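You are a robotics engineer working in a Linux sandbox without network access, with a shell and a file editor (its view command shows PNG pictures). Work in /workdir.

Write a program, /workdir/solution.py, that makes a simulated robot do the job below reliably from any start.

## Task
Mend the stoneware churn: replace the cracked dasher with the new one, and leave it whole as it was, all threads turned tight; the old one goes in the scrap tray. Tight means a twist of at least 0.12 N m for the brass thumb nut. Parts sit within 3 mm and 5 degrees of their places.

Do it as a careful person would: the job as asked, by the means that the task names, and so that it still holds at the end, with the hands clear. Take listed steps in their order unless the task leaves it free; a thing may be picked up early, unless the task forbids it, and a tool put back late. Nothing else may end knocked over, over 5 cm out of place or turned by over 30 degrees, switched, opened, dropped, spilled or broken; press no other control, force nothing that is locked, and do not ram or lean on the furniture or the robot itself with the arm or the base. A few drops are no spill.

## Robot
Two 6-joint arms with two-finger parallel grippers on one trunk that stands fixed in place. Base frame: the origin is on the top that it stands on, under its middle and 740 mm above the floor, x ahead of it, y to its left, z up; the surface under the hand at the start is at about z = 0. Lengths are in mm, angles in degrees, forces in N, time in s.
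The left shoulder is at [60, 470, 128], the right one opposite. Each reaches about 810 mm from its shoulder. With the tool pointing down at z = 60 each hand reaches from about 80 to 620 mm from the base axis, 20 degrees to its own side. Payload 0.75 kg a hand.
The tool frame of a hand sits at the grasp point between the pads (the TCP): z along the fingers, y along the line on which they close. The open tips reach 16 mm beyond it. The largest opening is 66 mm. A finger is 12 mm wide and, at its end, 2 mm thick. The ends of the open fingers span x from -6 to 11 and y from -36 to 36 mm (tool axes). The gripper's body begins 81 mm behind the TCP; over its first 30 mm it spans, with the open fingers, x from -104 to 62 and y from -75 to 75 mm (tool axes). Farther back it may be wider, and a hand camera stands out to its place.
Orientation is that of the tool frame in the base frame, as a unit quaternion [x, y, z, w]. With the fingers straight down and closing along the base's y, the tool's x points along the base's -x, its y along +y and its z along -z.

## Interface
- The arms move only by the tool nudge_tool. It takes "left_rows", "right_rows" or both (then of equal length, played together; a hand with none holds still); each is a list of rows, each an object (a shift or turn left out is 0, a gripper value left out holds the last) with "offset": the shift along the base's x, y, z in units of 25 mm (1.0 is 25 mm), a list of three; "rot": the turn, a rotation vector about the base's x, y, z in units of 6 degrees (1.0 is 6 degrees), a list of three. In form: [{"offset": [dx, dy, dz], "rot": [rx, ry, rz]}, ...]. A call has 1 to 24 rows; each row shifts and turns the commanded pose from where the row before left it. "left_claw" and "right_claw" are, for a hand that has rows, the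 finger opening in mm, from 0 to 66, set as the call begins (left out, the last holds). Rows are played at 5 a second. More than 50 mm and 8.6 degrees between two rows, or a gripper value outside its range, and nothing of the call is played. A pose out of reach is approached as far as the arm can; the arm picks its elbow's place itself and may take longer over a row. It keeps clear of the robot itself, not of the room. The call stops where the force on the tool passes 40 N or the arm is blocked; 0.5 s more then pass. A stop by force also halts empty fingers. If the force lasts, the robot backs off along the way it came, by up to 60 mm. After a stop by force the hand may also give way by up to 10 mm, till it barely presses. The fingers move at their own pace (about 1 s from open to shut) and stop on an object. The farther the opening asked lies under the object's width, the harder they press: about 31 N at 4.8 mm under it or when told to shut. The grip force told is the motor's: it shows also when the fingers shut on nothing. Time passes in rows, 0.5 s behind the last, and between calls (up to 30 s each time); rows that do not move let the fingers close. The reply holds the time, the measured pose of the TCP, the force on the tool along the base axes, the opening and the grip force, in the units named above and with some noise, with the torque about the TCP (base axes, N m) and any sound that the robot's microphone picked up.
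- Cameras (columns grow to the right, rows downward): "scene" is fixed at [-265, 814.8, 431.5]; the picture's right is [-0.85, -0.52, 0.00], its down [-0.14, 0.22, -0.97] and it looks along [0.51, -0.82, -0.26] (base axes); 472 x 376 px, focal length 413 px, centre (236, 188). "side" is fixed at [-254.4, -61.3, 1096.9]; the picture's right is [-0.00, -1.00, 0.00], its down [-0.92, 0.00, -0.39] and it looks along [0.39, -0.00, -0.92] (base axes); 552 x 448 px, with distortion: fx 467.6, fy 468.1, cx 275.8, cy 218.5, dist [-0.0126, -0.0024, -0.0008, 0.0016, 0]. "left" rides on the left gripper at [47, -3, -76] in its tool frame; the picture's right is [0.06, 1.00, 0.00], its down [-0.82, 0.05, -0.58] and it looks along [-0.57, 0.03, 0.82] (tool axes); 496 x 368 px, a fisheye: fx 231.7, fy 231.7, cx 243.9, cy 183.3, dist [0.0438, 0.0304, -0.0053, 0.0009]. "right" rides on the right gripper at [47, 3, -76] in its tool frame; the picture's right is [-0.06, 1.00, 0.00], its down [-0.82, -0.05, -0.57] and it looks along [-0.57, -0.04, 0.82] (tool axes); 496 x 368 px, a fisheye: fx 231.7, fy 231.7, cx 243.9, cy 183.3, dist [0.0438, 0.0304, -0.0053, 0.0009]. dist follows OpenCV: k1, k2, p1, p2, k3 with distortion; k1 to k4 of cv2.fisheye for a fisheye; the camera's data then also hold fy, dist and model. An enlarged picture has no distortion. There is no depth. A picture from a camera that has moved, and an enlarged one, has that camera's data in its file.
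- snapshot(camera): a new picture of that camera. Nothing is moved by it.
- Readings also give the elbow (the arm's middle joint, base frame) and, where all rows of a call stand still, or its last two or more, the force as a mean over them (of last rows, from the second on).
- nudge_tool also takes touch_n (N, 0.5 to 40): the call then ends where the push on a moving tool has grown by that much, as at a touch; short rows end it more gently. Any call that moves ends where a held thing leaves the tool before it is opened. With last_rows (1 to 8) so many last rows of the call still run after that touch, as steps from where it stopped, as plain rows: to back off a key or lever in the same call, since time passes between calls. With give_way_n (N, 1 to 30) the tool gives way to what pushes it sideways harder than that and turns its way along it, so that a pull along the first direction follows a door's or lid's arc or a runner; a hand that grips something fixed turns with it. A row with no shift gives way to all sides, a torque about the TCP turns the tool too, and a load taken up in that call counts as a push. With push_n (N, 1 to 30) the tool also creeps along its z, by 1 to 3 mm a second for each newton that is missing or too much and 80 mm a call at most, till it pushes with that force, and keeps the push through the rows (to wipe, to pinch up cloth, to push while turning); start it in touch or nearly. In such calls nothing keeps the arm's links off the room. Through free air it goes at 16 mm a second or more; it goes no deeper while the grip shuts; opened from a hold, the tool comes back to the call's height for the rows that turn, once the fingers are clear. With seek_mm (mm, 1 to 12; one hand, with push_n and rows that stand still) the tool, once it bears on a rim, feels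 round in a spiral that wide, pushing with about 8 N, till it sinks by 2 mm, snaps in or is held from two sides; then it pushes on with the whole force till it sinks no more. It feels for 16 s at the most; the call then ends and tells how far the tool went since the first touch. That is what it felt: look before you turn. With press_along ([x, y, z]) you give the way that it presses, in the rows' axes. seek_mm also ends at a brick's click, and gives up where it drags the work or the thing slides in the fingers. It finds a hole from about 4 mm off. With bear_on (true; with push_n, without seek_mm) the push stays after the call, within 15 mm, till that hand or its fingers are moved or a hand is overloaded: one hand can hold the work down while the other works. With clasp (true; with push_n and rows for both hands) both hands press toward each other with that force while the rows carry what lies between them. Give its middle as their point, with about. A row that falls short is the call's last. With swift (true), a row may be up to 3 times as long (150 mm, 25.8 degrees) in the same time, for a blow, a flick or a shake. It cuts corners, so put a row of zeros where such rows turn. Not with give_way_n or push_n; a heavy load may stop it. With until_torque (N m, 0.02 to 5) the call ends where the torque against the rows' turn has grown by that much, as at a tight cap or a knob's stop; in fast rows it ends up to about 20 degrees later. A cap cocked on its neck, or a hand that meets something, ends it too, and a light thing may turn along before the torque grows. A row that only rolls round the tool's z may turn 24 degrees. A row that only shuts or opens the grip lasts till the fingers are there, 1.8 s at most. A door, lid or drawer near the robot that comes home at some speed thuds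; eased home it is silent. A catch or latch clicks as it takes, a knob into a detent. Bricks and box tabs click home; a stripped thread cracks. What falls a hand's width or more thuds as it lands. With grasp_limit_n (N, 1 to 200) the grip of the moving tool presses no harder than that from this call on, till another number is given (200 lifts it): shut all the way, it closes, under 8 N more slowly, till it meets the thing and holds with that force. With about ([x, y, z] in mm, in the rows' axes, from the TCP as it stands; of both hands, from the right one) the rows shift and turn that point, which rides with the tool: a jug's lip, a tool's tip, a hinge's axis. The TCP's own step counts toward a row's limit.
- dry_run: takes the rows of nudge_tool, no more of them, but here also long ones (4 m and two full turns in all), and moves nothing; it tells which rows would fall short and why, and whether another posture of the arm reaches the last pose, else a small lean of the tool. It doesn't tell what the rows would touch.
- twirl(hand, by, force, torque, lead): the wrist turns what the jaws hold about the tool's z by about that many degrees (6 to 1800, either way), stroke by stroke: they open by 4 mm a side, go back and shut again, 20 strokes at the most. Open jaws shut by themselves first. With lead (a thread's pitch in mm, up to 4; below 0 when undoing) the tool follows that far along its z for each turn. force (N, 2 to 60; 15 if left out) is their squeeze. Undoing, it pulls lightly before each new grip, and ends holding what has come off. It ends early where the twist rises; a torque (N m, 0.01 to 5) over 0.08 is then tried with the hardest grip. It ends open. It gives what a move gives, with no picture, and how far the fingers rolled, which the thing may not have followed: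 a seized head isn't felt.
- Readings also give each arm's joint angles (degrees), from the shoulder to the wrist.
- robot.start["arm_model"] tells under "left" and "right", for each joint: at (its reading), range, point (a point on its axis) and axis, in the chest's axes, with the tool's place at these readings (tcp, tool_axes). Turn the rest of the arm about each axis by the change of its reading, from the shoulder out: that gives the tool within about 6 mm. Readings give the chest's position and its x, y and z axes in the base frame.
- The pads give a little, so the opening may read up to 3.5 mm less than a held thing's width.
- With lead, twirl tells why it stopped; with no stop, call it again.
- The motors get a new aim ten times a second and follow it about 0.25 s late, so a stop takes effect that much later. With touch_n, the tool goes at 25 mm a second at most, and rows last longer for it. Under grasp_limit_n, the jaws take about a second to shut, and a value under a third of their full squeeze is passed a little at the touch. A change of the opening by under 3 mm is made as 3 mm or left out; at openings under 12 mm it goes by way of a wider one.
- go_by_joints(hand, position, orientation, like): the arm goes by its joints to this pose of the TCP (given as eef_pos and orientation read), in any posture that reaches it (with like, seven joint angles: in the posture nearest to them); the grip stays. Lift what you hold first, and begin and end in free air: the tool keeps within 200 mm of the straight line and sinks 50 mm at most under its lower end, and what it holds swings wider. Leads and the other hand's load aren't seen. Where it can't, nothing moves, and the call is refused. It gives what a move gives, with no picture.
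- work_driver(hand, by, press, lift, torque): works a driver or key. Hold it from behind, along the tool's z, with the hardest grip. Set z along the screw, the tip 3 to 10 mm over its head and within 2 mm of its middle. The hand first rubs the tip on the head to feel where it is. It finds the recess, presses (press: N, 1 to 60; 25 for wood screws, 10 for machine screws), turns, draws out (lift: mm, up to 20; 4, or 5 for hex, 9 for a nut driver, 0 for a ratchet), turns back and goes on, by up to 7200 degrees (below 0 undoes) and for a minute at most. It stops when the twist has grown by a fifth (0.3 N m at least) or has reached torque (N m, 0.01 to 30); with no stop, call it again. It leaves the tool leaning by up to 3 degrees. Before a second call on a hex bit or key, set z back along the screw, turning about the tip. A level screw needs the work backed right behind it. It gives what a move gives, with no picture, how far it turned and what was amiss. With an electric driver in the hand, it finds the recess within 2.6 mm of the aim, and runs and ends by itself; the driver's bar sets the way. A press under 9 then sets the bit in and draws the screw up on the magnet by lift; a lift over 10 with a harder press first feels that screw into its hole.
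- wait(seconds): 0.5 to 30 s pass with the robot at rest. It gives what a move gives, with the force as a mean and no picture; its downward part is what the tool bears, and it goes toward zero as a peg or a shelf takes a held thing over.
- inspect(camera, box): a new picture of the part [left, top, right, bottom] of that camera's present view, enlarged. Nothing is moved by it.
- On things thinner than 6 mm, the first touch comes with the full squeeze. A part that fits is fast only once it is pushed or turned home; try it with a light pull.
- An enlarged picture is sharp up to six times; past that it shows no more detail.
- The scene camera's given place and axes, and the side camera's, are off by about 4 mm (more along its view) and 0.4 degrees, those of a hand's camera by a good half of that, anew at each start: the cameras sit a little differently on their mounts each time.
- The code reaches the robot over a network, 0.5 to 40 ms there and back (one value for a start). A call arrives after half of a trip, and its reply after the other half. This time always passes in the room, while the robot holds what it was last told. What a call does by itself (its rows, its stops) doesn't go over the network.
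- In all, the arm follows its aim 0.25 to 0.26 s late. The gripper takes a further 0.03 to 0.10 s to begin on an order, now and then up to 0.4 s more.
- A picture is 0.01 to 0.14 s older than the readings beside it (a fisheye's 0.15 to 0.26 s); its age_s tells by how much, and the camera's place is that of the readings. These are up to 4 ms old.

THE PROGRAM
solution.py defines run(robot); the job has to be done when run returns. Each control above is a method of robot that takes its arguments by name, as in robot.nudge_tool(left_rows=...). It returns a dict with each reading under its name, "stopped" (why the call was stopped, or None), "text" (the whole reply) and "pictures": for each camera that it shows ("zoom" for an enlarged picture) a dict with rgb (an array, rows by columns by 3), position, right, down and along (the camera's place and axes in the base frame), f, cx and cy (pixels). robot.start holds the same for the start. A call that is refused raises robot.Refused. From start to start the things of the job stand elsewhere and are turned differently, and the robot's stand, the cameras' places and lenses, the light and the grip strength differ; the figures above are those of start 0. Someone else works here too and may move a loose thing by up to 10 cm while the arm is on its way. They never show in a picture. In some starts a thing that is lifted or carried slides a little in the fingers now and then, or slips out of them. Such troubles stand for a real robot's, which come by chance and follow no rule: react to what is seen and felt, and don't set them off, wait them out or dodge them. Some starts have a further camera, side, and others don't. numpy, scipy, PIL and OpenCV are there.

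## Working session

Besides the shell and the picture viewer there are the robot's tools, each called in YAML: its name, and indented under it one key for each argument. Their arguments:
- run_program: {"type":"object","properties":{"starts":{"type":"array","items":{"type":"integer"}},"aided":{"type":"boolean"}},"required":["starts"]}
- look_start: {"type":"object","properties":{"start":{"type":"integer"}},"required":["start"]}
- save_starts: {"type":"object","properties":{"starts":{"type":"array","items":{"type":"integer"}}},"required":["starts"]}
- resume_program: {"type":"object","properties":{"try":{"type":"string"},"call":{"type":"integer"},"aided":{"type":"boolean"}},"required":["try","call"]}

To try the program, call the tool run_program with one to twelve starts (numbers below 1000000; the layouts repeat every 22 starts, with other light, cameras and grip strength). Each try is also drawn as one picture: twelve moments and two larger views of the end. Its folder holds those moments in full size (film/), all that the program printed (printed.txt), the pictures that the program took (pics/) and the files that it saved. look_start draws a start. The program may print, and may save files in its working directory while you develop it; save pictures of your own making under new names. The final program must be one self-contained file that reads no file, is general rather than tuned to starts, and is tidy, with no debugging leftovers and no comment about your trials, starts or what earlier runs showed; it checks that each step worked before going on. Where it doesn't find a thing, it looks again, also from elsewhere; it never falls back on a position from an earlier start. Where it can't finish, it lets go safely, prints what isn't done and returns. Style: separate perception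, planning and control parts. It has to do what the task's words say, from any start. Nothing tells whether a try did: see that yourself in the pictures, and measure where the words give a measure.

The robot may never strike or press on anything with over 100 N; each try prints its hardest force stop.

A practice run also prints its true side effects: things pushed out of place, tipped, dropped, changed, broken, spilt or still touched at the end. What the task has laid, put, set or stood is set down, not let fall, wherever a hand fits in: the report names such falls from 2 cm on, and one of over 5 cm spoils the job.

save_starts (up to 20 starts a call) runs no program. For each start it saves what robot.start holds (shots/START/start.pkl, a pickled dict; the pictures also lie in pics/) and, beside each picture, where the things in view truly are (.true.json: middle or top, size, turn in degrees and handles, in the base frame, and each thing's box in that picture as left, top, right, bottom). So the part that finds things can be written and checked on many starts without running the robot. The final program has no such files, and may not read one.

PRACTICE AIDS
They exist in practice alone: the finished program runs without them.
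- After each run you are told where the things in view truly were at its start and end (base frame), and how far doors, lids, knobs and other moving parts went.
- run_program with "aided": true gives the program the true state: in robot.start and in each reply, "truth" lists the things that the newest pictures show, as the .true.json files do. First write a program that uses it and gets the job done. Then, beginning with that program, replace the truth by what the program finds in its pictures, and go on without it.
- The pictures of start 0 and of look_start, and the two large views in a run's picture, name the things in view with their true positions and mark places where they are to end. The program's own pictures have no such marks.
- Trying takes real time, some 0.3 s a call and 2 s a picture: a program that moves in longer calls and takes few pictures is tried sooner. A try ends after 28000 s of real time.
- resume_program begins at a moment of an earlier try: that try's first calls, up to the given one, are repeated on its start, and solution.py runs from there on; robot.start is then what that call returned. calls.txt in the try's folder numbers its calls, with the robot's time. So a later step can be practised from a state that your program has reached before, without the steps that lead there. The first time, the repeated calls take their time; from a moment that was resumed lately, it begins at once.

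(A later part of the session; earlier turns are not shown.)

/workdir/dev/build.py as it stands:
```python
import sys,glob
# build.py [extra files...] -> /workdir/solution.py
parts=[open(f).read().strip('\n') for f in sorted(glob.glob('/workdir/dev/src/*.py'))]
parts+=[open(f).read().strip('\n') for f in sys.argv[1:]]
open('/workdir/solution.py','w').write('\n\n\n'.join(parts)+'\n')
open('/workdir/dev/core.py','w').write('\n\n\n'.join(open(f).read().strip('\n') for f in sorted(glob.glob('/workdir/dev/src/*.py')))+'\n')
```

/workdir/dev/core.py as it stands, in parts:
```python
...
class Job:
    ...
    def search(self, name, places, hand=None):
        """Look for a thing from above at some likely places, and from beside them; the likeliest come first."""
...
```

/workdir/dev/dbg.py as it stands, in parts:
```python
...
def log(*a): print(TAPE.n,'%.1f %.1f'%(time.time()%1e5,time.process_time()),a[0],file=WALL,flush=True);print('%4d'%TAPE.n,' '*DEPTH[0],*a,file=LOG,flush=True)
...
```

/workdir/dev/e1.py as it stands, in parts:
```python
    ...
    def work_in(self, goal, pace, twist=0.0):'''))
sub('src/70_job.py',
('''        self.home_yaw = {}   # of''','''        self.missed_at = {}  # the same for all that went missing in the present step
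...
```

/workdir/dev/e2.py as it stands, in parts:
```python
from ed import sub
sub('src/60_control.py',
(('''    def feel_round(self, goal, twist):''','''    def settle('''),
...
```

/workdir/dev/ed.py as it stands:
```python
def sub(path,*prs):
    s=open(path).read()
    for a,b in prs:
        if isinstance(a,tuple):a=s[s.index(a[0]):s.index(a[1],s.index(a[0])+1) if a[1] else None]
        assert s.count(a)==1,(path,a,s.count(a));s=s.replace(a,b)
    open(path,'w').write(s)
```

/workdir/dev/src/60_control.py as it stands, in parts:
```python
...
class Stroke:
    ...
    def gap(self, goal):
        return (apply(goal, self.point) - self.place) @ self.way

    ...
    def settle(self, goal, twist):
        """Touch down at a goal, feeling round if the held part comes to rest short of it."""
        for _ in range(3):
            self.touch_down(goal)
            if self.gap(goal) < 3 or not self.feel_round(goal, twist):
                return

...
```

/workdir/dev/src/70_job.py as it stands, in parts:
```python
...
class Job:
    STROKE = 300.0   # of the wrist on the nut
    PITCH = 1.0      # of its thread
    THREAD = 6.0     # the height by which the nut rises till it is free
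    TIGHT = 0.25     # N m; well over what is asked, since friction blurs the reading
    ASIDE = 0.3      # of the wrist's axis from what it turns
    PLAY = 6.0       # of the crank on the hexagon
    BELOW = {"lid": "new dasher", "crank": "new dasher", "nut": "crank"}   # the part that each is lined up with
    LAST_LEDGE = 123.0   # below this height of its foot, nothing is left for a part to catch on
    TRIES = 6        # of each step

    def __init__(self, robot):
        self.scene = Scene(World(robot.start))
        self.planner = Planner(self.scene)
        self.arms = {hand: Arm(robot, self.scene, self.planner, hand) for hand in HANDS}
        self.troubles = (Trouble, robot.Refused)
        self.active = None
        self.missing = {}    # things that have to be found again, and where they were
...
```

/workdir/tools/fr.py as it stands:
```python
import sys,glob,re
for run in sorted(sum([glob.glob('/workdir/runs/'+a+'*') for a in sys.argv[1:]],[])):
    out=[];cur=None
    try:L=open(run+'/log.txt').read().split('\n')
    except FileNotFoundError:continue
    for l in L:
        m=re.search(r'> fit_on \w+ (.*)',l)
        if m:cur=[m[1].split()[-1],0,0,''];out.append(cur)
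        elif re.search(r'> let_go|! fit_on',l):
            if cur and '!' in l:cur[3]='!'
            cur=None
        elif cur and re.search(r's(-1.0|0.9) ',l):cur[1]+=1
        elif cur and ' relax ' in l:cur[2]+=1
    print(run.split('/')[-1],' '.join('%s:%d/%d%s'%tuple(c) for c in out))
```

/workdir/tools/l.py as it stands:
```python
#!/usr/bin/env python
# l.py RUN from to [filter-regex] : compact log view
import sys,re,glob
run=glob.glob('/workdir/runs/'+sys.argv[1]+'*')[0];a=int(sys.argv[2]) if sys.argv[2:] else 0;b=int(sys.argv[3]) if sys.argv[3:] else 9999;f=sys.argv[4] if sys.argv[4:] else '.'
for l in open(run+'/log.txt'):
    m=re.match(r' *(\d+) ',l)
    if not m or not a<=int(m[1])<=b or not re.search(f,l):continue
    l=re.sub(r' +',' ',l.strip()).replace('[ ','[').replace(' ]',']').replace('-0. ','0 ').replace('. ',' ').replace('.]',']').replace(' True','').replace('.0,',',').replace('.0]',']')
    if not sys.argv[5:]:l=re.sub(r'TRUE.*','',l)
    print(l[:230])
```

```bash
cd /workdir && python tools/l.py 072_start66 369 440 '(#|!|> (take_hold|lift|set_down|fit_on|recover|let_go|bring)|grip)' | cut -c1-190
```

```text
369 # observe churn False m 0.00 s 0.00 <[146.5 243.1 -0.1]|-90 t0.1> d [0 0 0 0 0 0]
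369 # observe crank m 0.69 s 1.00 <[422.8 597.3 18.1]|-138 t89.4> d [0.8 0.8 -0.4 -0.5 -0.6 -0.7]
369 # observe crank m 0.88 s 0.99 <[423.1 597.3 18.5]|-138 t89.3> d [-0.3 -0.4 0.2 0.1 0.1 0.4]
369 # observe crank m 0.89 s 1.00 <[423.2 597.4 18.7]|-138 t89.4> d [-0.2 -0.2 0 0 0.1 0.1]
369 # find_fallen crank m 0.89 s 1.00 <[423.2 597.4 18.7]|-138 t89.4> d [22.5 7.4 12 -29.8 102.3 -97.2]
369 > bring crank churn
369 > take_hold left crank <[401.4 538.9 20.9]|-48 t20.0>
371 # observe crank False m 0.64 s 0.64 <[423.2 597.4 18.7]|-138 t89.4> d [0 0 0 0 0 0]
371 ! take_hold Trouble("the crank doesn't show where it was")
371 ! bring Trouble("the crank doesn't show where it was")
371 ! turn_crank_home Trouble("the crank doesn't show where it was")
371 > recover crank
381 # observe churn False m 0.00 s 0.00 <[146.5 243.1 -0.1]|-90 t0.1> d [0 0 0 0 0 0]
384 # observe churn False m 0.00 s 0.00 <[146.5 243.1 -0.1]|-90 t0.1> d [0 0 0 0 0 0]
386 # observe churn False m 0.00 s 0.00 <[146.5 243.1 -0.1]|-90 t0.1> d [0 0 0 0 0 0]
386 # observe crank m 0.70 s 1.00 <[423 597.4 17.8]|-138 t89.3> d [0.5 0.8 -0.5 -0.1 -0.8 -0.8]
386 # observe crank m 0.90 s 1.00 <[423.1 597.2 18.3]|-138 t89.4> d [0 -0.4 0.2 -0.1 0.1 0.7]
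386 # observe crank m 0.86 s 1.00 <[423.3 597.3 18.6]|-138 t89.4> d [-0.2 -0.3 0.1 0 0.2 0.1]
386 # find_fallen crank m 0.86 s 1.00 <[423.3 597.3 18.6]|-138 t89.4> d [22.6 7.3 11.9 -30 102.3 -97.3]
386 > bring crank churn
386 > take_hold left crank <[401.4 538.8 20.9]|-48 t20.0>
388 # observe crank False m 0.62 s 0.63 <[423.3 597.3 18.6]|-138 t89.4> d [0 0 0 0 0 0]
392 # observe crank False m 0.54 s 0.41 <[423.3 597.3 18.6]|-138 t89.4> d [0 0 0 0 0 0]
396  l grip <[402.1 538.5 20.4]|-48 t20.3> F [1 0 0] Tz -0.01 op 16.4
396 > lift left crank
403 # measure crank False m 0.54 s 0.22 <[422.2 596 70.5]|-138 t89.6> d [0 0 0 0 0 0] off <[-27 -55.1 11.9]|87 t69.1>
403 ! lift Trouble("the crank doesn't show where it should")
403 ! bring Trouble("the crank doesn't show where it should")
403 ! turn_crank_home Trouble("the crank doesn't show where it should")
403 > recover crank
405 # measure crank False m 0.54 s 0.22 <[422.4 594.8 71.4]|-138 t89.4> d [0 0 0 0 0 0] off <[-27 -55.1 11.9]|87 t69.1>
405 > bring crank table
405 > set_down left crank <[420 570 0]|0 t0.0> None
408 # measure crank False m 0.51 s 0.21 <[419.5 569.5 55.9]|119 t29.8> d [0 0 0 0 0 0] off <[-27 -55.1 11.9]|87 t69.1>
412 > let_go left crank
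415 # observe crank m 0.73 s 0.47 <[422.3 572.9 -0]|117 t0.0> d [1.4 -2.7 0 0 0 -1.5]
415 > bring crank churn
415 > take_hold left crank <[421.4 574.6 20]|-63 t0.0>
417 # observe crank m 0.86 s 1.00 <[422.7 573.4 0]|117 t0.0> d [0.3 -0.6 0 0 0 0.1]
421 # observe crank m 0.69 s 1.00 <[422.9 573.6 0]|117 t0.0> d [0.1 -0.2 0 0 0 -0.1]
424  l grip <[421.3 575.9 19.3]|-63 t1.0> F [1 2 1] Tz 0.02 op 33.5
424 > lift left crank
431 # measure crank m 0.85 s 0.87 <[421.5 573.6 52.2]|117 t0.9> d [-0.1 0.5 0.9 -0.8 -0.2 -0.7] off <[3.2 0.2 18.4]|-179 t0.8>
431 > fit_on left crank
434 # observe churn m 0.92 s 0.78 <[146.2 243 -0.1]|-90 t0.1> d [0.1 -0.4 0 0 0 -0.1]
435 # measure new dasher m 0.80 s 0.86 <[146 242.8 30.8]|-79 t0.1> d [0.2 0.3 0.1 0 0.1 0.4] off <[0.2 -0.1 30.9]|10 t0.1>
437 # measure crank m 0.86 s 0.87 <[148.2 243.1 166.5]|-79 t0.8> d [-0.1 0 0.1 0.2 0.5 -0.1] off <[3.3 0.3 18.3]|-179 t1.2>
438 # observe churn m 0.89 s 0.41 <[146.6 242.8 -0.1]|-90 t0.1> d [0.2 0.4 0 0 0 0.1]
```

```bash
cd /workdir && cat > tools/hs.py <<'EOF'
import sys,glob,re,numpy as np
D={}
for run in sorted(sum([glob.glob('/workdir/runs/'+a+'*') for a in sys.argv[1:]],[])):
    try:L=open(run+'/log.txt').read().split('\n')
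    except FileNotFoundError:continue
    for i,l in enumerate(L):
        m=re.search(r'> let_go \w+ (lid|new dasher|crank|nut)',l)
        if m:
            g=re.search(r'gap (\S+)',L[i-1])
            for k in L[i+1:i+7]:
                q=re.search(r'# measure %s True m (\S+).*off <\[ *(\S+) +(\S+) +(\S+) *\]\|\S+ t(\S+)>'%m[1],k)
                if q:D.setdefault(m[1],[]).append((float(q[4]),float(g[1])-5 if g else np.nan,float(q[5]),run[-11:]));break
for k,v in D.items():
    v.sort();print(k,' '.join('%.1f(%.1f)'%x[:2] for x in v))
EOF
python tools/hs.py 070 071 072 073 074
```

```text
new dasher 30.0(-0.6) 30.1(-0.3) 30.1(-0.3) 30.1(-0.2) 30.1(-0.2) 30.1(-0.1) 30.2(-4.2) 30.2(-0.9) 30.2(-0.1) 30.3(-0.9) 30.3(-0.4) 30.3(0.0) 30.3(0.1) 30.4(-0.1) 30.4(0.2) 30.4(0.3) 30.4(0.4) 30.4(0.4) 30.6(-3.9) 30.6(-0.3) 30.6(-0.3) 30.6(0.3) 30.6(0.6) 30.6(0.7) 30.7(0.5) 30.9(-0.4)
lid 99.9(-0.3) 100.0(-0.4) 100.0(-0.4) 100.0(0.0) 100.1(-0.8) 100.1(-0.1) 100.1(0.0) 100.1(0.0) 100.1(0.1) 100.1(0.2) 100.2(-0.2) 100.2(0.3) 100.3(-0.4) 100.3(-0.1) 100.3(-0.1) 100.3(0.1) 100.3(0.2) 100.4(-0.1) 100.4(0.4) 100.5(-1.2) 100.5(-0.3) 100.5(0.3) 100.6(0.2) 100.7(0.1) 100.9(0.0) 101.2(0.7) 103.3(2.7)
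crank 128.9(nan) 129.3(nan) 129.3(nan) 129.4(nan) 129.4(nan) 129.4(nan) 129.6(nan) 129.7(-0.3) 129.8(-1.2) 129.8(-0.4) 129.8(nan) 129.8(nan) 129.9(nan) 129.9(-0.6) 129.9(-0.3) 129.9(nan) 130.0(nan) 130.0(nan) 130.0(-0.7) 130.1(-0.4) 130.1(-0.1) 130.1(0.0) 130.1(nan) 130.2(nan) 130.2(nan) 130.2(nan) 130.2(-0.1) 130.3(nan) 130.3(nan) 130.3(nan) 130.3(nan) 130.3(-0.1) 130.3(0.3) 130.4(-0.3) 130.4(-0.3) 130.4(-0.1) 130.4(0.0) 130.4(0.4) 130.4(nan) 130.5(0.4) 130.5(nan) 130.6(0.3) 130.6(nan) 130.7(nan) 130.9(nan) 131.0(0.2) 131.0(0.6) 131.0(0.9) 131.1(0.5) 131.1(0.6) 131.2(nan)
nut 141.2(nan) 141.3(nan) 141.4(nan) 141.5(nan) 141.5(nan) 141.6(nan) 141.7(nan) 141.8(nan) 141.8(nan) 141.9(nan) 141.9(nan) 141.9(nan) 141.9(nan) 142.0(nan) 142.2(nan) 142.2(nan) 142.3(nan) 142.4(nan) 142.5(nan) 142.5(nan) 142.5(nan) 143.0(nan) 147.0(-0.4) 147.1(-0.3) 147.1(-0.2) 147.2(-0.5) 147.3(-0.6) 147.3(-0.2) 147.6(-0.6) 147.6(-0.3) 147.6(0.2) 147.7(-0.4) 147.7(-0.2) 147.7(0.0) 147.8(-0.4) 147.8(0.1) 147.8(0.2) 147.9(-0.1) 148.0(0.7) 148.1(0.0) 148.2(0.7) 148.3(0.4) 148.6(0.4) 148.9(0.8)
```

```bash
cd /workdir && for r in runs/0[2-7]*; do [ -f $r/log.txt ] || continue; awk -v r=$r '/> (take_hold) /{p=$5" "$6} /held thing left/{print r, $1, p, $4, $5, $6, $7}' $r/log.txt; done | sed 's/runs.//' | cut -c1-110 | sort -u -t_ -k2 | head -60; ls runs | grep -c start
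```

```text
020_start2 106 crank <[180.8 pause <[183.7 64.7 177.6]|161
027_start30 91 nut <[202.4 travel <[176. 134.1 197.
027_start34 134 lid <[175.9 step <[176. -37.6 160.4]|-105
026_start35 163 old dasher step <[227.3 113.9 202.7]|115
027_start36 129 lid <[220.5 step <[219.3 123.4 143.4]|115
025_start42 391 nut <[243.5 travel <[242.1 232.8 162.3]|168
060_start47 42 nut <[266.5 travel <[250.6 219.8 185.1]|166
071_start60 275 lid <[401.6 step <[397.6 528. 91.2]|-170
071_start64 244 lid <[341.7 step <[340.6 329.5 69.4]|174
071_start66 353 crank <[321.5 travel <[335.2 460.1 138.9]|173
071_start69 252 lid <[281.7 travel <[323.6 226.5 134.3]|143
134
```

```bash
cd /workdir/dev && rm -f resume.txt && python - <<'EOF'
from ed import sub
sub('src/60_control.py',('if self.gap(goal) < 3 or not self.feel_round','if self.gap(goal) < 2 or not self.feel_round'))
sub('src/70_job.py',('TRIES = 6  ','TRIES = 8  '))
EOF
python build.py && cp ../solution.py plain_v9.py && python build.py dbg.py tape.py && rm -rf src_v9 && cp -r src src_v9 && python -c "import ast;ast.parse(open('/workdir/solution.py').read())"
```

```text
(no output)
```

run_program:
  starts: [72,73,74,75,76,77,78,79,80,81,82,83]

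```text
start 72: the program ran to its end; ended at 625 s after 484 calls; force stops 0; side effects: none; picture: runs/076_start72/film.png
truly, at the start (base frame, mm): stoneware churn middle [97.0, 177.0, 77.0], turned -146.0 degrees; new dasher middle [0.0, -232.0, 56.0], turned 46.0 degrees; wooden churn lid middle [97.0, 177.0, 114.0], turned -146.0 degrees; red churn crank middle [75.0, 162.0, 149.0], turned -146.0 degrees; brass thumb nut middle [97.0, 177.0, 148.0], turned -146.0 degrees; crock scrap top [200.0, -216.0, 4.0], turned -122.0 degrees; scrap tray middle [200.0, -216.0, 18.0], turned -122.0 degrees; leaflet middle [391.0, 140.0, 133.0], turned -102.0 degrees
truly, at the end (base frame, mm): stoneware churn middle [97.0, 177.0, 77.0], turned -146.0 degrees; new dasher middle [97.0, 177.0, 86.0], turned 35.0 degrees; wooden churn lid middle [97.0, 176.0, 114.0], turned -160.0 degrees; red churn crank middle [75.0, 162.0, 149.0], turned -146.0 degrees; brass thumb nut middle [97.0, 177.0, 148.0], turned -68.0 degrees; cracked dasher middle [202.0, -215.0, 60.0], turned -167.0 degrees; crock scrap top [200.0, -216.0, 4.0], turned -122.0 degrees; leaflet middle [391.0, 140.0, 133.0], turned -102.0 degrees; scrap tray middle [200.0, -216.0, 18.0], turned -122.0 degrees
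The churn is mended.

start 73: the program ran to its end; ended at 654 s after 482 calls; force stops 0; side effects: none; picture: runs/076_start73/film.png
truly, at the start (base frame, mm): stoneware churn middle [218.0, 118.0, 77.0], turned -60.0 degrees; new dasher middle [-3.0, -199.0, 56.0], turned -86.0 degrees; wooden churn lid middle [218.0, 118.0, 114.0], turned -60.0 degrees; red churn crank middle [232.0, 95.0, 149.0], turned -60.0 degrees; brass thumb nut middle [218.0, 118.0, 148.0], turned -60.0 degrees; crock scrap top [167.0, -213.0, 4.0], turned -98.0 degrees; leaflet middle [463.0, 119.0, 133.0], turned -89.0 degrees; scrap tray middle [167.0, -213.0, 18.0], turned -98.0 degrees
truly, at the end (base frame, mm): stoneware churn middle [212.0, 121.0, 77.0], turned -64.0 degrees; new dasher middle [213.0, 120.0, 86.0], turned -62.0 degrees; wooden churn lid middle [211.0, 121.0, 114.0], turned -63.0 degrees; red churn crank middle [225.0, 98.0, 149.0], turned -62.0 degrees; brass thumb nut middle [212.0, 121.0, 148.0], turned -27.0 degrees; cracked dasher middle [169.0, -210.0, 60.0], turned -53.0 degrees; crock scrap top [167.0, -213.0, 4.0], turned -98.0 degrees; leaflet middle [463.0, 119.0, 133.0], turned -89.0 degrees; scrap tray middle [167.0, -213.0, 18.0], turned -98.0 degrees
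The churn is mended.

start 74: the program ran to its end; ended at 618 s after 466 calls; force stops 0; side effects: none; picture: runs/076_start74/film.png
truly, at the start (base frame, mm): stoneware churn middle [208.0, 70.0, 77.0], turned -62.0 degrees; new dasher middle [39.0, -247.0, 56.0], turned 108.0 degrees; wooden churn lid middle [208.0, 70.0, 114.0], turned -62.0 degrees; red churn crank middle [221.0, 46.0, 149.0], turned -62.0 degrees; brass thumb nut middle [208.0, 70.0, 148.0], turned -62.0 degrees; crock scrap top [242.0, -155.0, 4.0], turned -91.0 degrees; scrap tray middle [242.0, -155.0, 18.0], turned -91.0 degrees; leaflet middle [477.0, -33.0, 133.0], turned -97.0 degrees
truly, at the end (base frame, mm): stoneware churn middle [207.0, 74.0, 77.0], turned -62.0 degrees; new dasher middle [207.0, 74.0, 86.0], turned 118.0 degrees; wooden churn lid middle [208.0, 73.0, 114.0], turned -62.0 degrees; red churn crank middle [219.0, 51.0, 149.0], turned -64.0 degrees; brass thumb nut middle [207.0, 74.0, 148.0], turned 30.0 degrees; cracked dasher middle [245.0, -158.0, 60.0], turned -62.0 degrees; crock scrap top [242.0, -155.0, 4.0], turned -91.0 degrees; scrap tray middle [242.0, -155.0, 18.0], turned -91.0 degrees
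Setback: the hand can't bring the new dasher to its place.
The churn is mended.

start 75: the program ran to its end; ended at 638 s after 444 calls; force stops 0; side effects: none; picture: runs/076_start75/film.png
truly, at the start (base frame, mm): stoneware churn middle [215.0, 8.0, 77.0], turned -101.0 degrees; new dasher middle [37.0, -141.0, 56.0], turned -98.0 degrees; wooden churn lid middle [215.0, 8.0, 114.0], turned -101.0 degrees; red churn crank middle [210.0, -18.0, 149.0], turned -101.0 degrees; brass thumb nut middle [215.0, 8.0, 148.0], turned -101.0 degrees; crock scrap top [236.0, -295.0, 4.0], turned -88.0 degrees; leaflet middle [508.0, -178.0, 133.0], turned -85.0 degrees; scrap tray middle [236.0, -295.0, 18.0], turned -88.0 degrees
truly, at the end (base frame, mm): stoneware churn middle [218.0, 14.0, 77.0], turned -98.0 degrees; new dasher middle [219.0, 15.0, 86.0], turned -98.0 degrees; wooden churn lid middle [219.0, 15.0, 114.0], turned -99.0 degrees; red churn crank middle [214.0, -11.0, 149.0], turned -100.0 degrees; brass thumb nut middle [218.0, 14.0, 148.0], turned -1.0 degrees; cracked dasher middle [245.0, -294.0, 60.0], turned -125.0 degrees; crock scrap top [236.0, -295.0, 4.0], turned -88.0 degrees; scrap tray middle [236.0, -295.0, 18.0], turned -88.0 degrees; leaflet middle [508.0, -178.0, 133.0], turned -85.0 degrees
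Setback: the old dasher doesn't show where it was.
The churn is mended.

start 76: the program ran to its end; ended at 640 s after 469 calls; force stops 0; side effects: none; picture: runs/076_start76/film.png
truly, at the start (base frame, mm): stoneware churn middle [212.0, 85.0, 77.0], turned -149.0 degrees; new dasher middle [6.0, -188.0, 56.0], turned -19.0 degrees; wooden churn lid middle [212.0, 85.0, 114.0], turned -149.0 degrees; red churn crank middle [189.0, 71.0, 149.0], turned -149.0 degrees; brass thumb nut middle [212.0, 85.0, 148.0], turned -149.0 degrees; crock scrap top [221.0, -164.0, 4.0], turned -113.0 degrees; leaflet middle [520.0, 45.0, 133.0], turned -84.0 degrees; scrap tray middle [221.0, -164.0, 18.0], turned -113.0 degrees
truly, at the end (base frame, mm): stoneware churn middle [212.0, 86.0, 77.0], turned -148.0 degrees; new dasher middle [211.0, 86.0, 86.0], turned 32.0 degrees; wooden churn lid middle [212.0, 86.0, 114.0], turned -145.0 degrees; red churn crank middle [189.0, 72.0, 149.0], turned -149.0 degrees; brass thumb nut middle [212.0, 86.0, 148.0], turned -56.0 degrees; cracked dasher middle [219.0, -165.0, 60.0], turned -158.0 degrees; crock scrap top [221.0, -164.0, 4.0], turned -113.0 degrees; scrap tray middle [221.0, -164.0, 18.0], turned -113.0 degrees
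Setback: the old dasher catches on its way up.
The churn is mended.

start 77: the program ran to its end; ended at 640 s after 478 calls; force stops 0; side effects: none; picture: runs/076_start77/film.png
truly, at the start (base frame, mm): stoneware churn middle [203.0, 184.0, 77.0], turned -138.0 degrees; new dasher middle [39.0, -206.0, 56.0], turned -22.0 degrees; wooden churn lid middle [203.0, 184.0, 114.0], turned -138.0 degrees; red churn crank middle [183.0, 166.0, 149.0], turned -138.0 degrees; brass thumb nut middle [203.0, 184.0, 148.0], turned -138.0 degrees; crock scrap top [262.0, -236.0, 4.0], turned -98.0 degrees; leaflet middle [448.0, 124.0, 133.0], turned -92.0 degrees; scrap tray middle [262.0, -236.0, 18.0], turned -98.0 degrees
truly, at the end (base frame, mm): stoneware churn middle [200.0, 188.0, 77.0], turned -138.0 degrees; new dasher middle [200.0, 188.0, 86.0], turned 43.0 degrees; wooden churn lid middle [200.0, 188.0, 114.0], turned -138.0 degrees; red churn crank middle [181.0, 170.0, 149.0], turned -139.0 degrees; brass thumb nut middle [200.0, 188.0, 148.0], turned -22.0 degrees; cracked dasher middle [263.0, -236.0, 60.0], turned -144.0 degrees; crock scrap top [262.0, -236.0, 4.0], turned -98.0 degrees; scrap tray middle [262.0, -236.0, 18.0], turned -98.0 degrees; leaflet middle [448.0, 124.0, 133.0], turned -92.0 degrees
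The churn is mended.

start 78: the program ran to its end; ended at 626 s after 472 calls; force stops 0; side effects: none; picture: runs/076_start78/film.png
truly, at the start (base frame, mm): stoneware churn middle [179.0, -38.0, 77.0], turned 142.0 degrees; new dasher middle [296.0, 268.0, 56.0], turned 80.0 degrees; wooden churn lid middle [179.0, -38.0, 114.0], turned 142.0 degrees; red churn crank middle [158.0, -22.0, 149.0], turned 142.0 degrees; brass thumb nut middle [179.0, -38.0, 148.0], turned 142.0 degrees; crock scrap top [133.0, 265.0, 4.0], turned 98.0 degrees; scrap tray middle [133.0, 265.0, 18.0], turned 98.0 degrees
truly, at the end (base frame, mm): stoneware churn middle [175.0, -43.0, 77.0], turned 144.0 degrees; new dasher middle [175.0, -44.0, 86.0], turned 145.0 degrees; wooden churn lid middle [176.0, -44.0, 114.0], turned 149.0 degrees; red churn crank middle [154.0, -28.0, 149.0], turned 143.0 degrees; brass thumb nut middle [175.0, -43.0, 148.0], turned -118.0 degrees; cracked dasher middle [134.0, 265.0, 60.0], turned 142.0 degrees; crock scrap top [133.0, 265.0, 4.0], turned 98.0 degrees; scrap tray middle [133.0, 265.0, 18.0], turned 98.0 degrees
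Setback: the hand can't bring the new dasher to its place.
The churn is mended.

start 79: the program ran to its end; ended at 645 s after 507 calls; force stops 0; side effects: none; picture: runs/076_start79/film.png
truly, at the start (base frame, mm): stoneware churn middle [226.0, 117.0, 77.0], turned -101.0 degrees; new dasher middle [64.0, -241.0, 56.0], turned 55.0 degrees; wooden churn lid middle [226.0, 117.0, 114.0], turned -101.0 degrees; red churn crank middle [220.0, 91.0, 149.0], turned -101.0 degrees; brass thumb nut middle [226.0, 117.0, 148.0], turned -101.0 degrees; crock scrap top [245.0, -234.0, 4.0], turned -75.0 degrees; scrap tray middle [245.0, -234.0, 18.0], turned -75.0 degrees; leaflet middle [502.0, 22.0, 133.0], turned -102.0 degrees
truly, at the end (base frame, mm): stoneware churn middle [230.0, 123.0, 77.0], turned -97.0 degrees; new dasher middle [230.0, 123.0, 86.0], turned 142.0 degrees; wooden churn lid middle [229.0, 123.0, 114.0], turned -98.0 degrees; red churn crank middle [227.0, 97.0, 149.0], turned -98.0 degrees; brass thumb nut middle [230.0, 123.0, 148.0], turned -11.0 degrees; cracked dasher middle [247.0, -235.0, 60.0], turned -120.0 degrees; crock scrap top [245.0, -234.0, 4.0], turned -75.0 degrees; scrap tray middle [245.0, -234.0, 18.0], turned -75.0 degrees
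Setback: the new dasher doesn't show where it should.
The churn is mended.

start 80: the program ran to its end; ended at 646 s after 516 calls; force stops 0; side effects: none; picture: runs/076_start80/film.png
truly, at the start (base frame, mm): stoneware churn middle [216.0, 124.0, 77.0], turned -147.0 degrees; new dasher middle [38.0, -234.0, 56.0], turned -42.0 degrees; wooden churn lid middle [216.0, 124.0, 114.0], turned -147.0 degrees; red churn crank middle [194.0, 109.0, 149.0], turned -147.0 degrees; brass thumb nut middle [216.0, 124.0, 148.0], turned -147.0 degrees; crock scrap top [236.0, -184.0, 4.0], turned -120.0 degrees; leaflet middle [506.0, 88.0, 133.0], turned -90.0 degrees; scrap tray middle [236.0, -184.0, 18.0], turned -120.0 degrees
truly, at the end (base frame, mm): stoneware churn middle [216.0, 124.0, 77.0], turned -147.0 degrees; new dasher middle [216.0, 124.0, 86.0], turned 34.0 degrees; wooden churn lid middle [216.0, 124.0, 114.0], turned -150.0 degrees; red churn crank middle [194.0, 110.0, 149.0], turned -147.0 degrees; brass thumb nut middle [216.0, 124.0, 148.0], turned -36.0 degrees; cracked dasher middle [238.0, -185.0, 60.0], turned -165.0 degrees; crock scrap top [236.0, -184.0, 4.0], turned -120.0 degrees; scrap tray middle [236.0, -184.0, 18.0], turned -120.0 degrees
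The churn is mended.

start 81: the program ran to its end; ended at 579 s after 434 calls; force stops 0; side effects: none; picture: runs/076_start81/film.png
truly, at the start (base frame, mm): stoneware churn middle [197.0, -111.0, 77.0], turned 103.0 degrees; new dasher middle [114.0, 80.0, 56.0], turned 82.0 degrees; wooden churn lid middle [197.0, -111.0, 114.0], turned 103.0 degrees; red churn crank middle [191.0, -85.0, 149.0], turned 103.0 degrees; brass thumb nut middle [197.0, -111.0, 148.0], turned 103.0 degrees; crock scrap top [68.0, 248.0, 4.0], turned 83.0 degrees
truly, at the end (base frame, mm): stoneware churn middle [198.0, -113.0, 77.0], turned 102.0 degrees; new dasher middle [198.0, -113.0, 86.0], turned 101.0 degrees; wooden churn lid middle [197.0, -112.0, 114.0], turned 101.0 degrees; red churn crank middle [193.0, -87.0, 149.0], turned 100.0 degrees; brass thumb nut middle [198.0, -113.0, 148.0], turned -171.0 degrees; cracked dasher middle [67.0, 249.0, 60.0], turned 38.0 degrees; crock scrap top [68.0, 248.0, 4.0], turned 83.0 degrees
The churn is mended.

start 82: the program ran to its end; ended at 729 s after 522 calls; force stops 0; side effects: none; picture: runs/076_start82/film.png
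truly, at the start (base frame, mm): stoneware churn middle [74.0, 211.0, 77.0], turned -73.0 degrees; new dasher middle [149.0, -47.0, 56.0], turned -150.0 degrees; wooden churn lid middle [74.0, 211.0, 114.0], turned -73.0 degrees; red churn crank middle [82.0, 186.0, 149.0], turned -73.0 degrees; brass thumb nut middle [74.0, 211.0, 148.0], turned -73.0 degrees; crock scrap top [225.0, -264.0, 4.0], turned -124.0 degrees; leaflet middle [402.0, 174.0, 133.0], turned -77.0 degrees; scrap tray middle [225.0, -264.0, 18.0], turned -124.0 degrees
truly, at the end (base frame, mm): stoneware churn middle [70.0, 214.0, 77.0], turned -75.0 degrees; new dasher middle [71.0, 214.0, 86.0], turned -73.0 degrees; wooden churn lid middle [70.0, 214.0, 114.0], turned -76.0 degrees; red churn crank middle [78.0, 189.0, 149.0], turned -74.0 degrees; brass thumb nut middle [70.0, 214.0, 148.0], turned 13.0 degrees; cracked dasher middle [227.0, -263.0, 60.0], turned -81.0 degrees; crock scrap top [225.0, -264.0, 4.0], turned -124.0 degrees; leaflet middle [402.0, 174.0, 133.0], turned -77.0 degrees; scrap tray middle [225.0, -264.0, 18.0], turned -124.0 degrees
Setback: the new dasher has moved.
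The churn is mended.

start 83: the program ran to its end; ended at 635 s after 499 calls; force stops 0; side effects: none; picture: runs/076_start83/film.png
truly, at the start (base frame, mm): stoneware churn middle [106.0, -166.0, 77.0], turned 97.0 degrees; new dasher middle [135.0, 20.0, 56.0], turned -43.0 degrees; wooden churn lid middle [106.0, -166.0, 114.0], turned 97.0 degrees; red churn crank middle [102.0, -139.0, 149.0], turned 97.0 degrees; brass thumb nut middle [106.0, -166.0, 148.0], turned 97.0 degrees; crock scrap top [86.0, 235.0, 4.0], turned 89.0 degrees
truly, at the end (base frame, mm): stoneware churn middle [106.0, -166.0, 77.0], turned 97.0 degrees; new dasher middle [106.0, -166.0, 86.0], turned -80.0 degrees; wooden churn lid middle [106.0, -166.0, 114.0], turned 98.0 degrees; red churn crank middle [102.0, -140.0, 149.0], turned 98.0 degrees; brass thumb nut middle [106.0, -166.0, 148.0], turned 114.0 degrees; cracked dasher middle [86.0, 234.0, 60.0], turned 44.0 degrees; crock scrap top [86.0, 235.0, 4.0], turned 89.0 degrees
Setback: the hand was stopped.
Setback: the hand was stopped.
The churn is mended.
```

```bash
cd /workdir && python tools/fr.py 076; for s in 74 75 76 78 79 82 83; do echo == $s; grep -n -B2 '^ *[0-9]* *! ' runs/076_start$s/log.txt | grep -v '^--' | awk '{$1="";print}' | cut -c1-190 | grep -v '! \(bring\|turn_crank_home\|tighten_nut\|regard\)'; done
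```

```text
076_start72 dasher:0/0 lid:5/1 crank:0/0 nut:0/0
076_start73 dasher:0/0 lid:0/0 crank:0/0 nut:0/0
076_start74 dasher:0/0! dasher:0/0 lid:5/1 crank:0/0 nut:0/0
076_start75 dasher:0/0 lid:10/1 crank:0/0 nut:0/0
076_start76 dasher:5/1 lid:10/2 crank:4/1 nut:0/0
076_start77 dasher:0/0 lid:0/0 crank:0/0 nut:0/0
076_start78 dasher:0/0! dasher:0/0 lid:6/1 crank:19/1 nut:0/0
076_start79 dasher:0/0 lid:10/2 crank:0/0 nut:0/0
076_start80 dasher:0/0 lid:10/1 crank:13/2 nut:0/0
076_start81 dasher:0/0 lid:0/0 crank:0/0 nut:0/0
076_start82 dasher:0/0 lid:0/0 crank:0/0 nut:0/0
076_start83 dasher:0/0 lid:0/0 crank:0/0 nut:0/0
== 74
 196 # measure new dasher True m 0.97 s 0.81 <[ 36.7 -247.6 51.5]|109 t1.1> d [-0.1 -2. -0.1 -0.5 0.1 0.9] off <[28.3 -0.2 79.4]|167 t18.7>
 196 > fit_on right new dasher
 196 ! fit_on Trouble("the hand can't bring the new dasher to its place")
== 75
 184 # observe old dasher False m 0.42 s 1.00 <[ 242.4 -293.4 4. ]|-134 t0.0> d [0. 0. 0. 0. 0. 0.]
 184 # find old dasher False m 0.55 s 1.00 <[ 242.4 -293.4 4. ]|-134 t0.0> d [0. 0. 0. 0. 0. 0.]
 184 ! set_down Trouble("the old dasher doesn't show where it was")
== 76
 165 . r s4.0 <[209.6 85.9 125.5]|-105 t28.8> [-4 -7 -6] gap 128.8 [-0. 0.4] lag 7.8 push -3
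 166 . r s22.0 <[209.2 85.2 135.3]|-105 t27.9> [ 0 5 -8] gap 139.1 [0.4 1.1] lag 20.1 push -1
 166 ! lift Trouble('the old dasher catches on its way up')
== 78
 191 # measure new dasher True m 0.97 s 0.70 <[294.6 267.7 49.7]|72 t0.2> d [-0. -0.8 0.1 -0.1 0.1 -8. ] off <[15.1 0.3 82.8]|67 t9.2>
 191 > fit_on left new dasher
 191 ! fit_on Trouble("the hand can't bring the new dasher to its place")
== 79
 291 # observe churn True m 0.93 s 0.82 <[229.5 116.9 0. ]|-99 t0.0> d [ 0. 0.2 0. 0. -0. 0. ]
 292 # measure new dasher False m 0.61 s 0.89 <[229.5 116.9 30. ]|81 t0.0> d [0. 0. 0. 0. 0. 0.] off <[ 0. 0. 30.]|180 t0.0>
 292 ! fit_on Trouble("the new dasher doesn't show where it should")
== 82
 216 # observe new dasher True m 0.91 s 0.67 <[206.8 -83.4 0. ]|119 t0.0> d [-0.1 0.2 0. 0. -0. 0. ]
 216 # find new dasher True m 0.91 s 0.67 <[206.8 -83.4 0. ]|119 t0.0> d [-58.1 -27.6 0. 0. -0. -2. ]
 216 ! take_hold Trouble('the new dasher has moved')
== 83
 135 . r s22.0 <[ 107.2 -160.6 164. ]|-99 t1.0> [-1 1 -8] gap 57.8 [ 0.3 -0.9] lag 0.0 push -1
 136 . r step <[ 108.3 -162. 189.7]|-99 t1.0> F [ 0 -4 -4] Tz 0.04 op 0.0 stopped in row 1 (right hand): the held thing left the tool; the commanded pose is now the measured one
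 136 ! lift Trouble('the hand was stopped')
 151 > lift right lid
 152 . r step <[ 107.1 -163.8 145.3]|-99 t0.6> F [ 2 -2 0] Tz -0.01 op 16.2 stopped in row 1 (right hand): the held thing left the tool; the commanded pose is now the measured one
 152 ! lift Trouble('the hand was stopped')
```

```bash
cd /workdir/dev && ls && diff -r src src_v9 && python build.py && wc /workdir/solution.py && grep -n -i -E "truth|debug|dbg|tape|open\(" /workdir/solution.py | head; diff /workdir/solution.py plain_v9.py && echo same
```

```text
__pycache__
ba.py
ba2.py
build.py
core.py
data.py
dbg.py
drop_queue.txt
e1.py
e2.py
e3.py
e4.py
e5.py
ed.py
err1.py
geo1.py
geo2.pkl
geo2.py
geo3.py
geo4.py
geo5.py
geo6.py
kin.pkl
kin.py
lay.py
lib0.py
meas
mock.py
mv.py
ov.py
plain_v8.py
plain_v9.py
rec_meas.py
rec_states.py
replay.py
rp.py
scenes
src
src_v1
src_v2
src_v3
src_v4
src_v5
src_v6
src_v7
src_v8
src_v9
st.py
states
t1.py
t_aim.py
t_band.py
t_bias.py
t_churn.py
t_col.py
t_cr.py
t_crank.py
t_det.py
t_det2.py
t_edge.py
t_ekf.py
t_ekf0.py
t_eq.py
t_f2.py
t_fall.py
t_fall2.py
t_find.py
t_flex.py
t_flex2.py
t_flip.py
t_flip2.py
t_fric.py
t_held.py
t_inn.py
t_j.py
t_joint.py
t_kp.py
t_lead.py
t_lead2.py
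t_m.py
t_map.py
t_meas.py
t_n2.py
t_nut.py
t_obs1.py
t_obs2.py
t_off.py
t_ov.py
t_plan.py
t_rel.py
t_replay.py
t_stiff.py
t_stiff2.py
t_sum.py
t_sw.py
t_tr.py
t_tray.py
t_tray2.py
t_tray3.py
t_vis.py
t_vis2.py
t_vis3.py
t_vis4.py
t_wb.py
t_x5.py
tape.py
tape_lib.py
vis.py
x1.py
x2.py
x3.py
x4.py
x5.py
x_drop.py
x_old.py
x_trials.py
xlib.py
  2277  13422 111459 /workdir/solution.py
same
```

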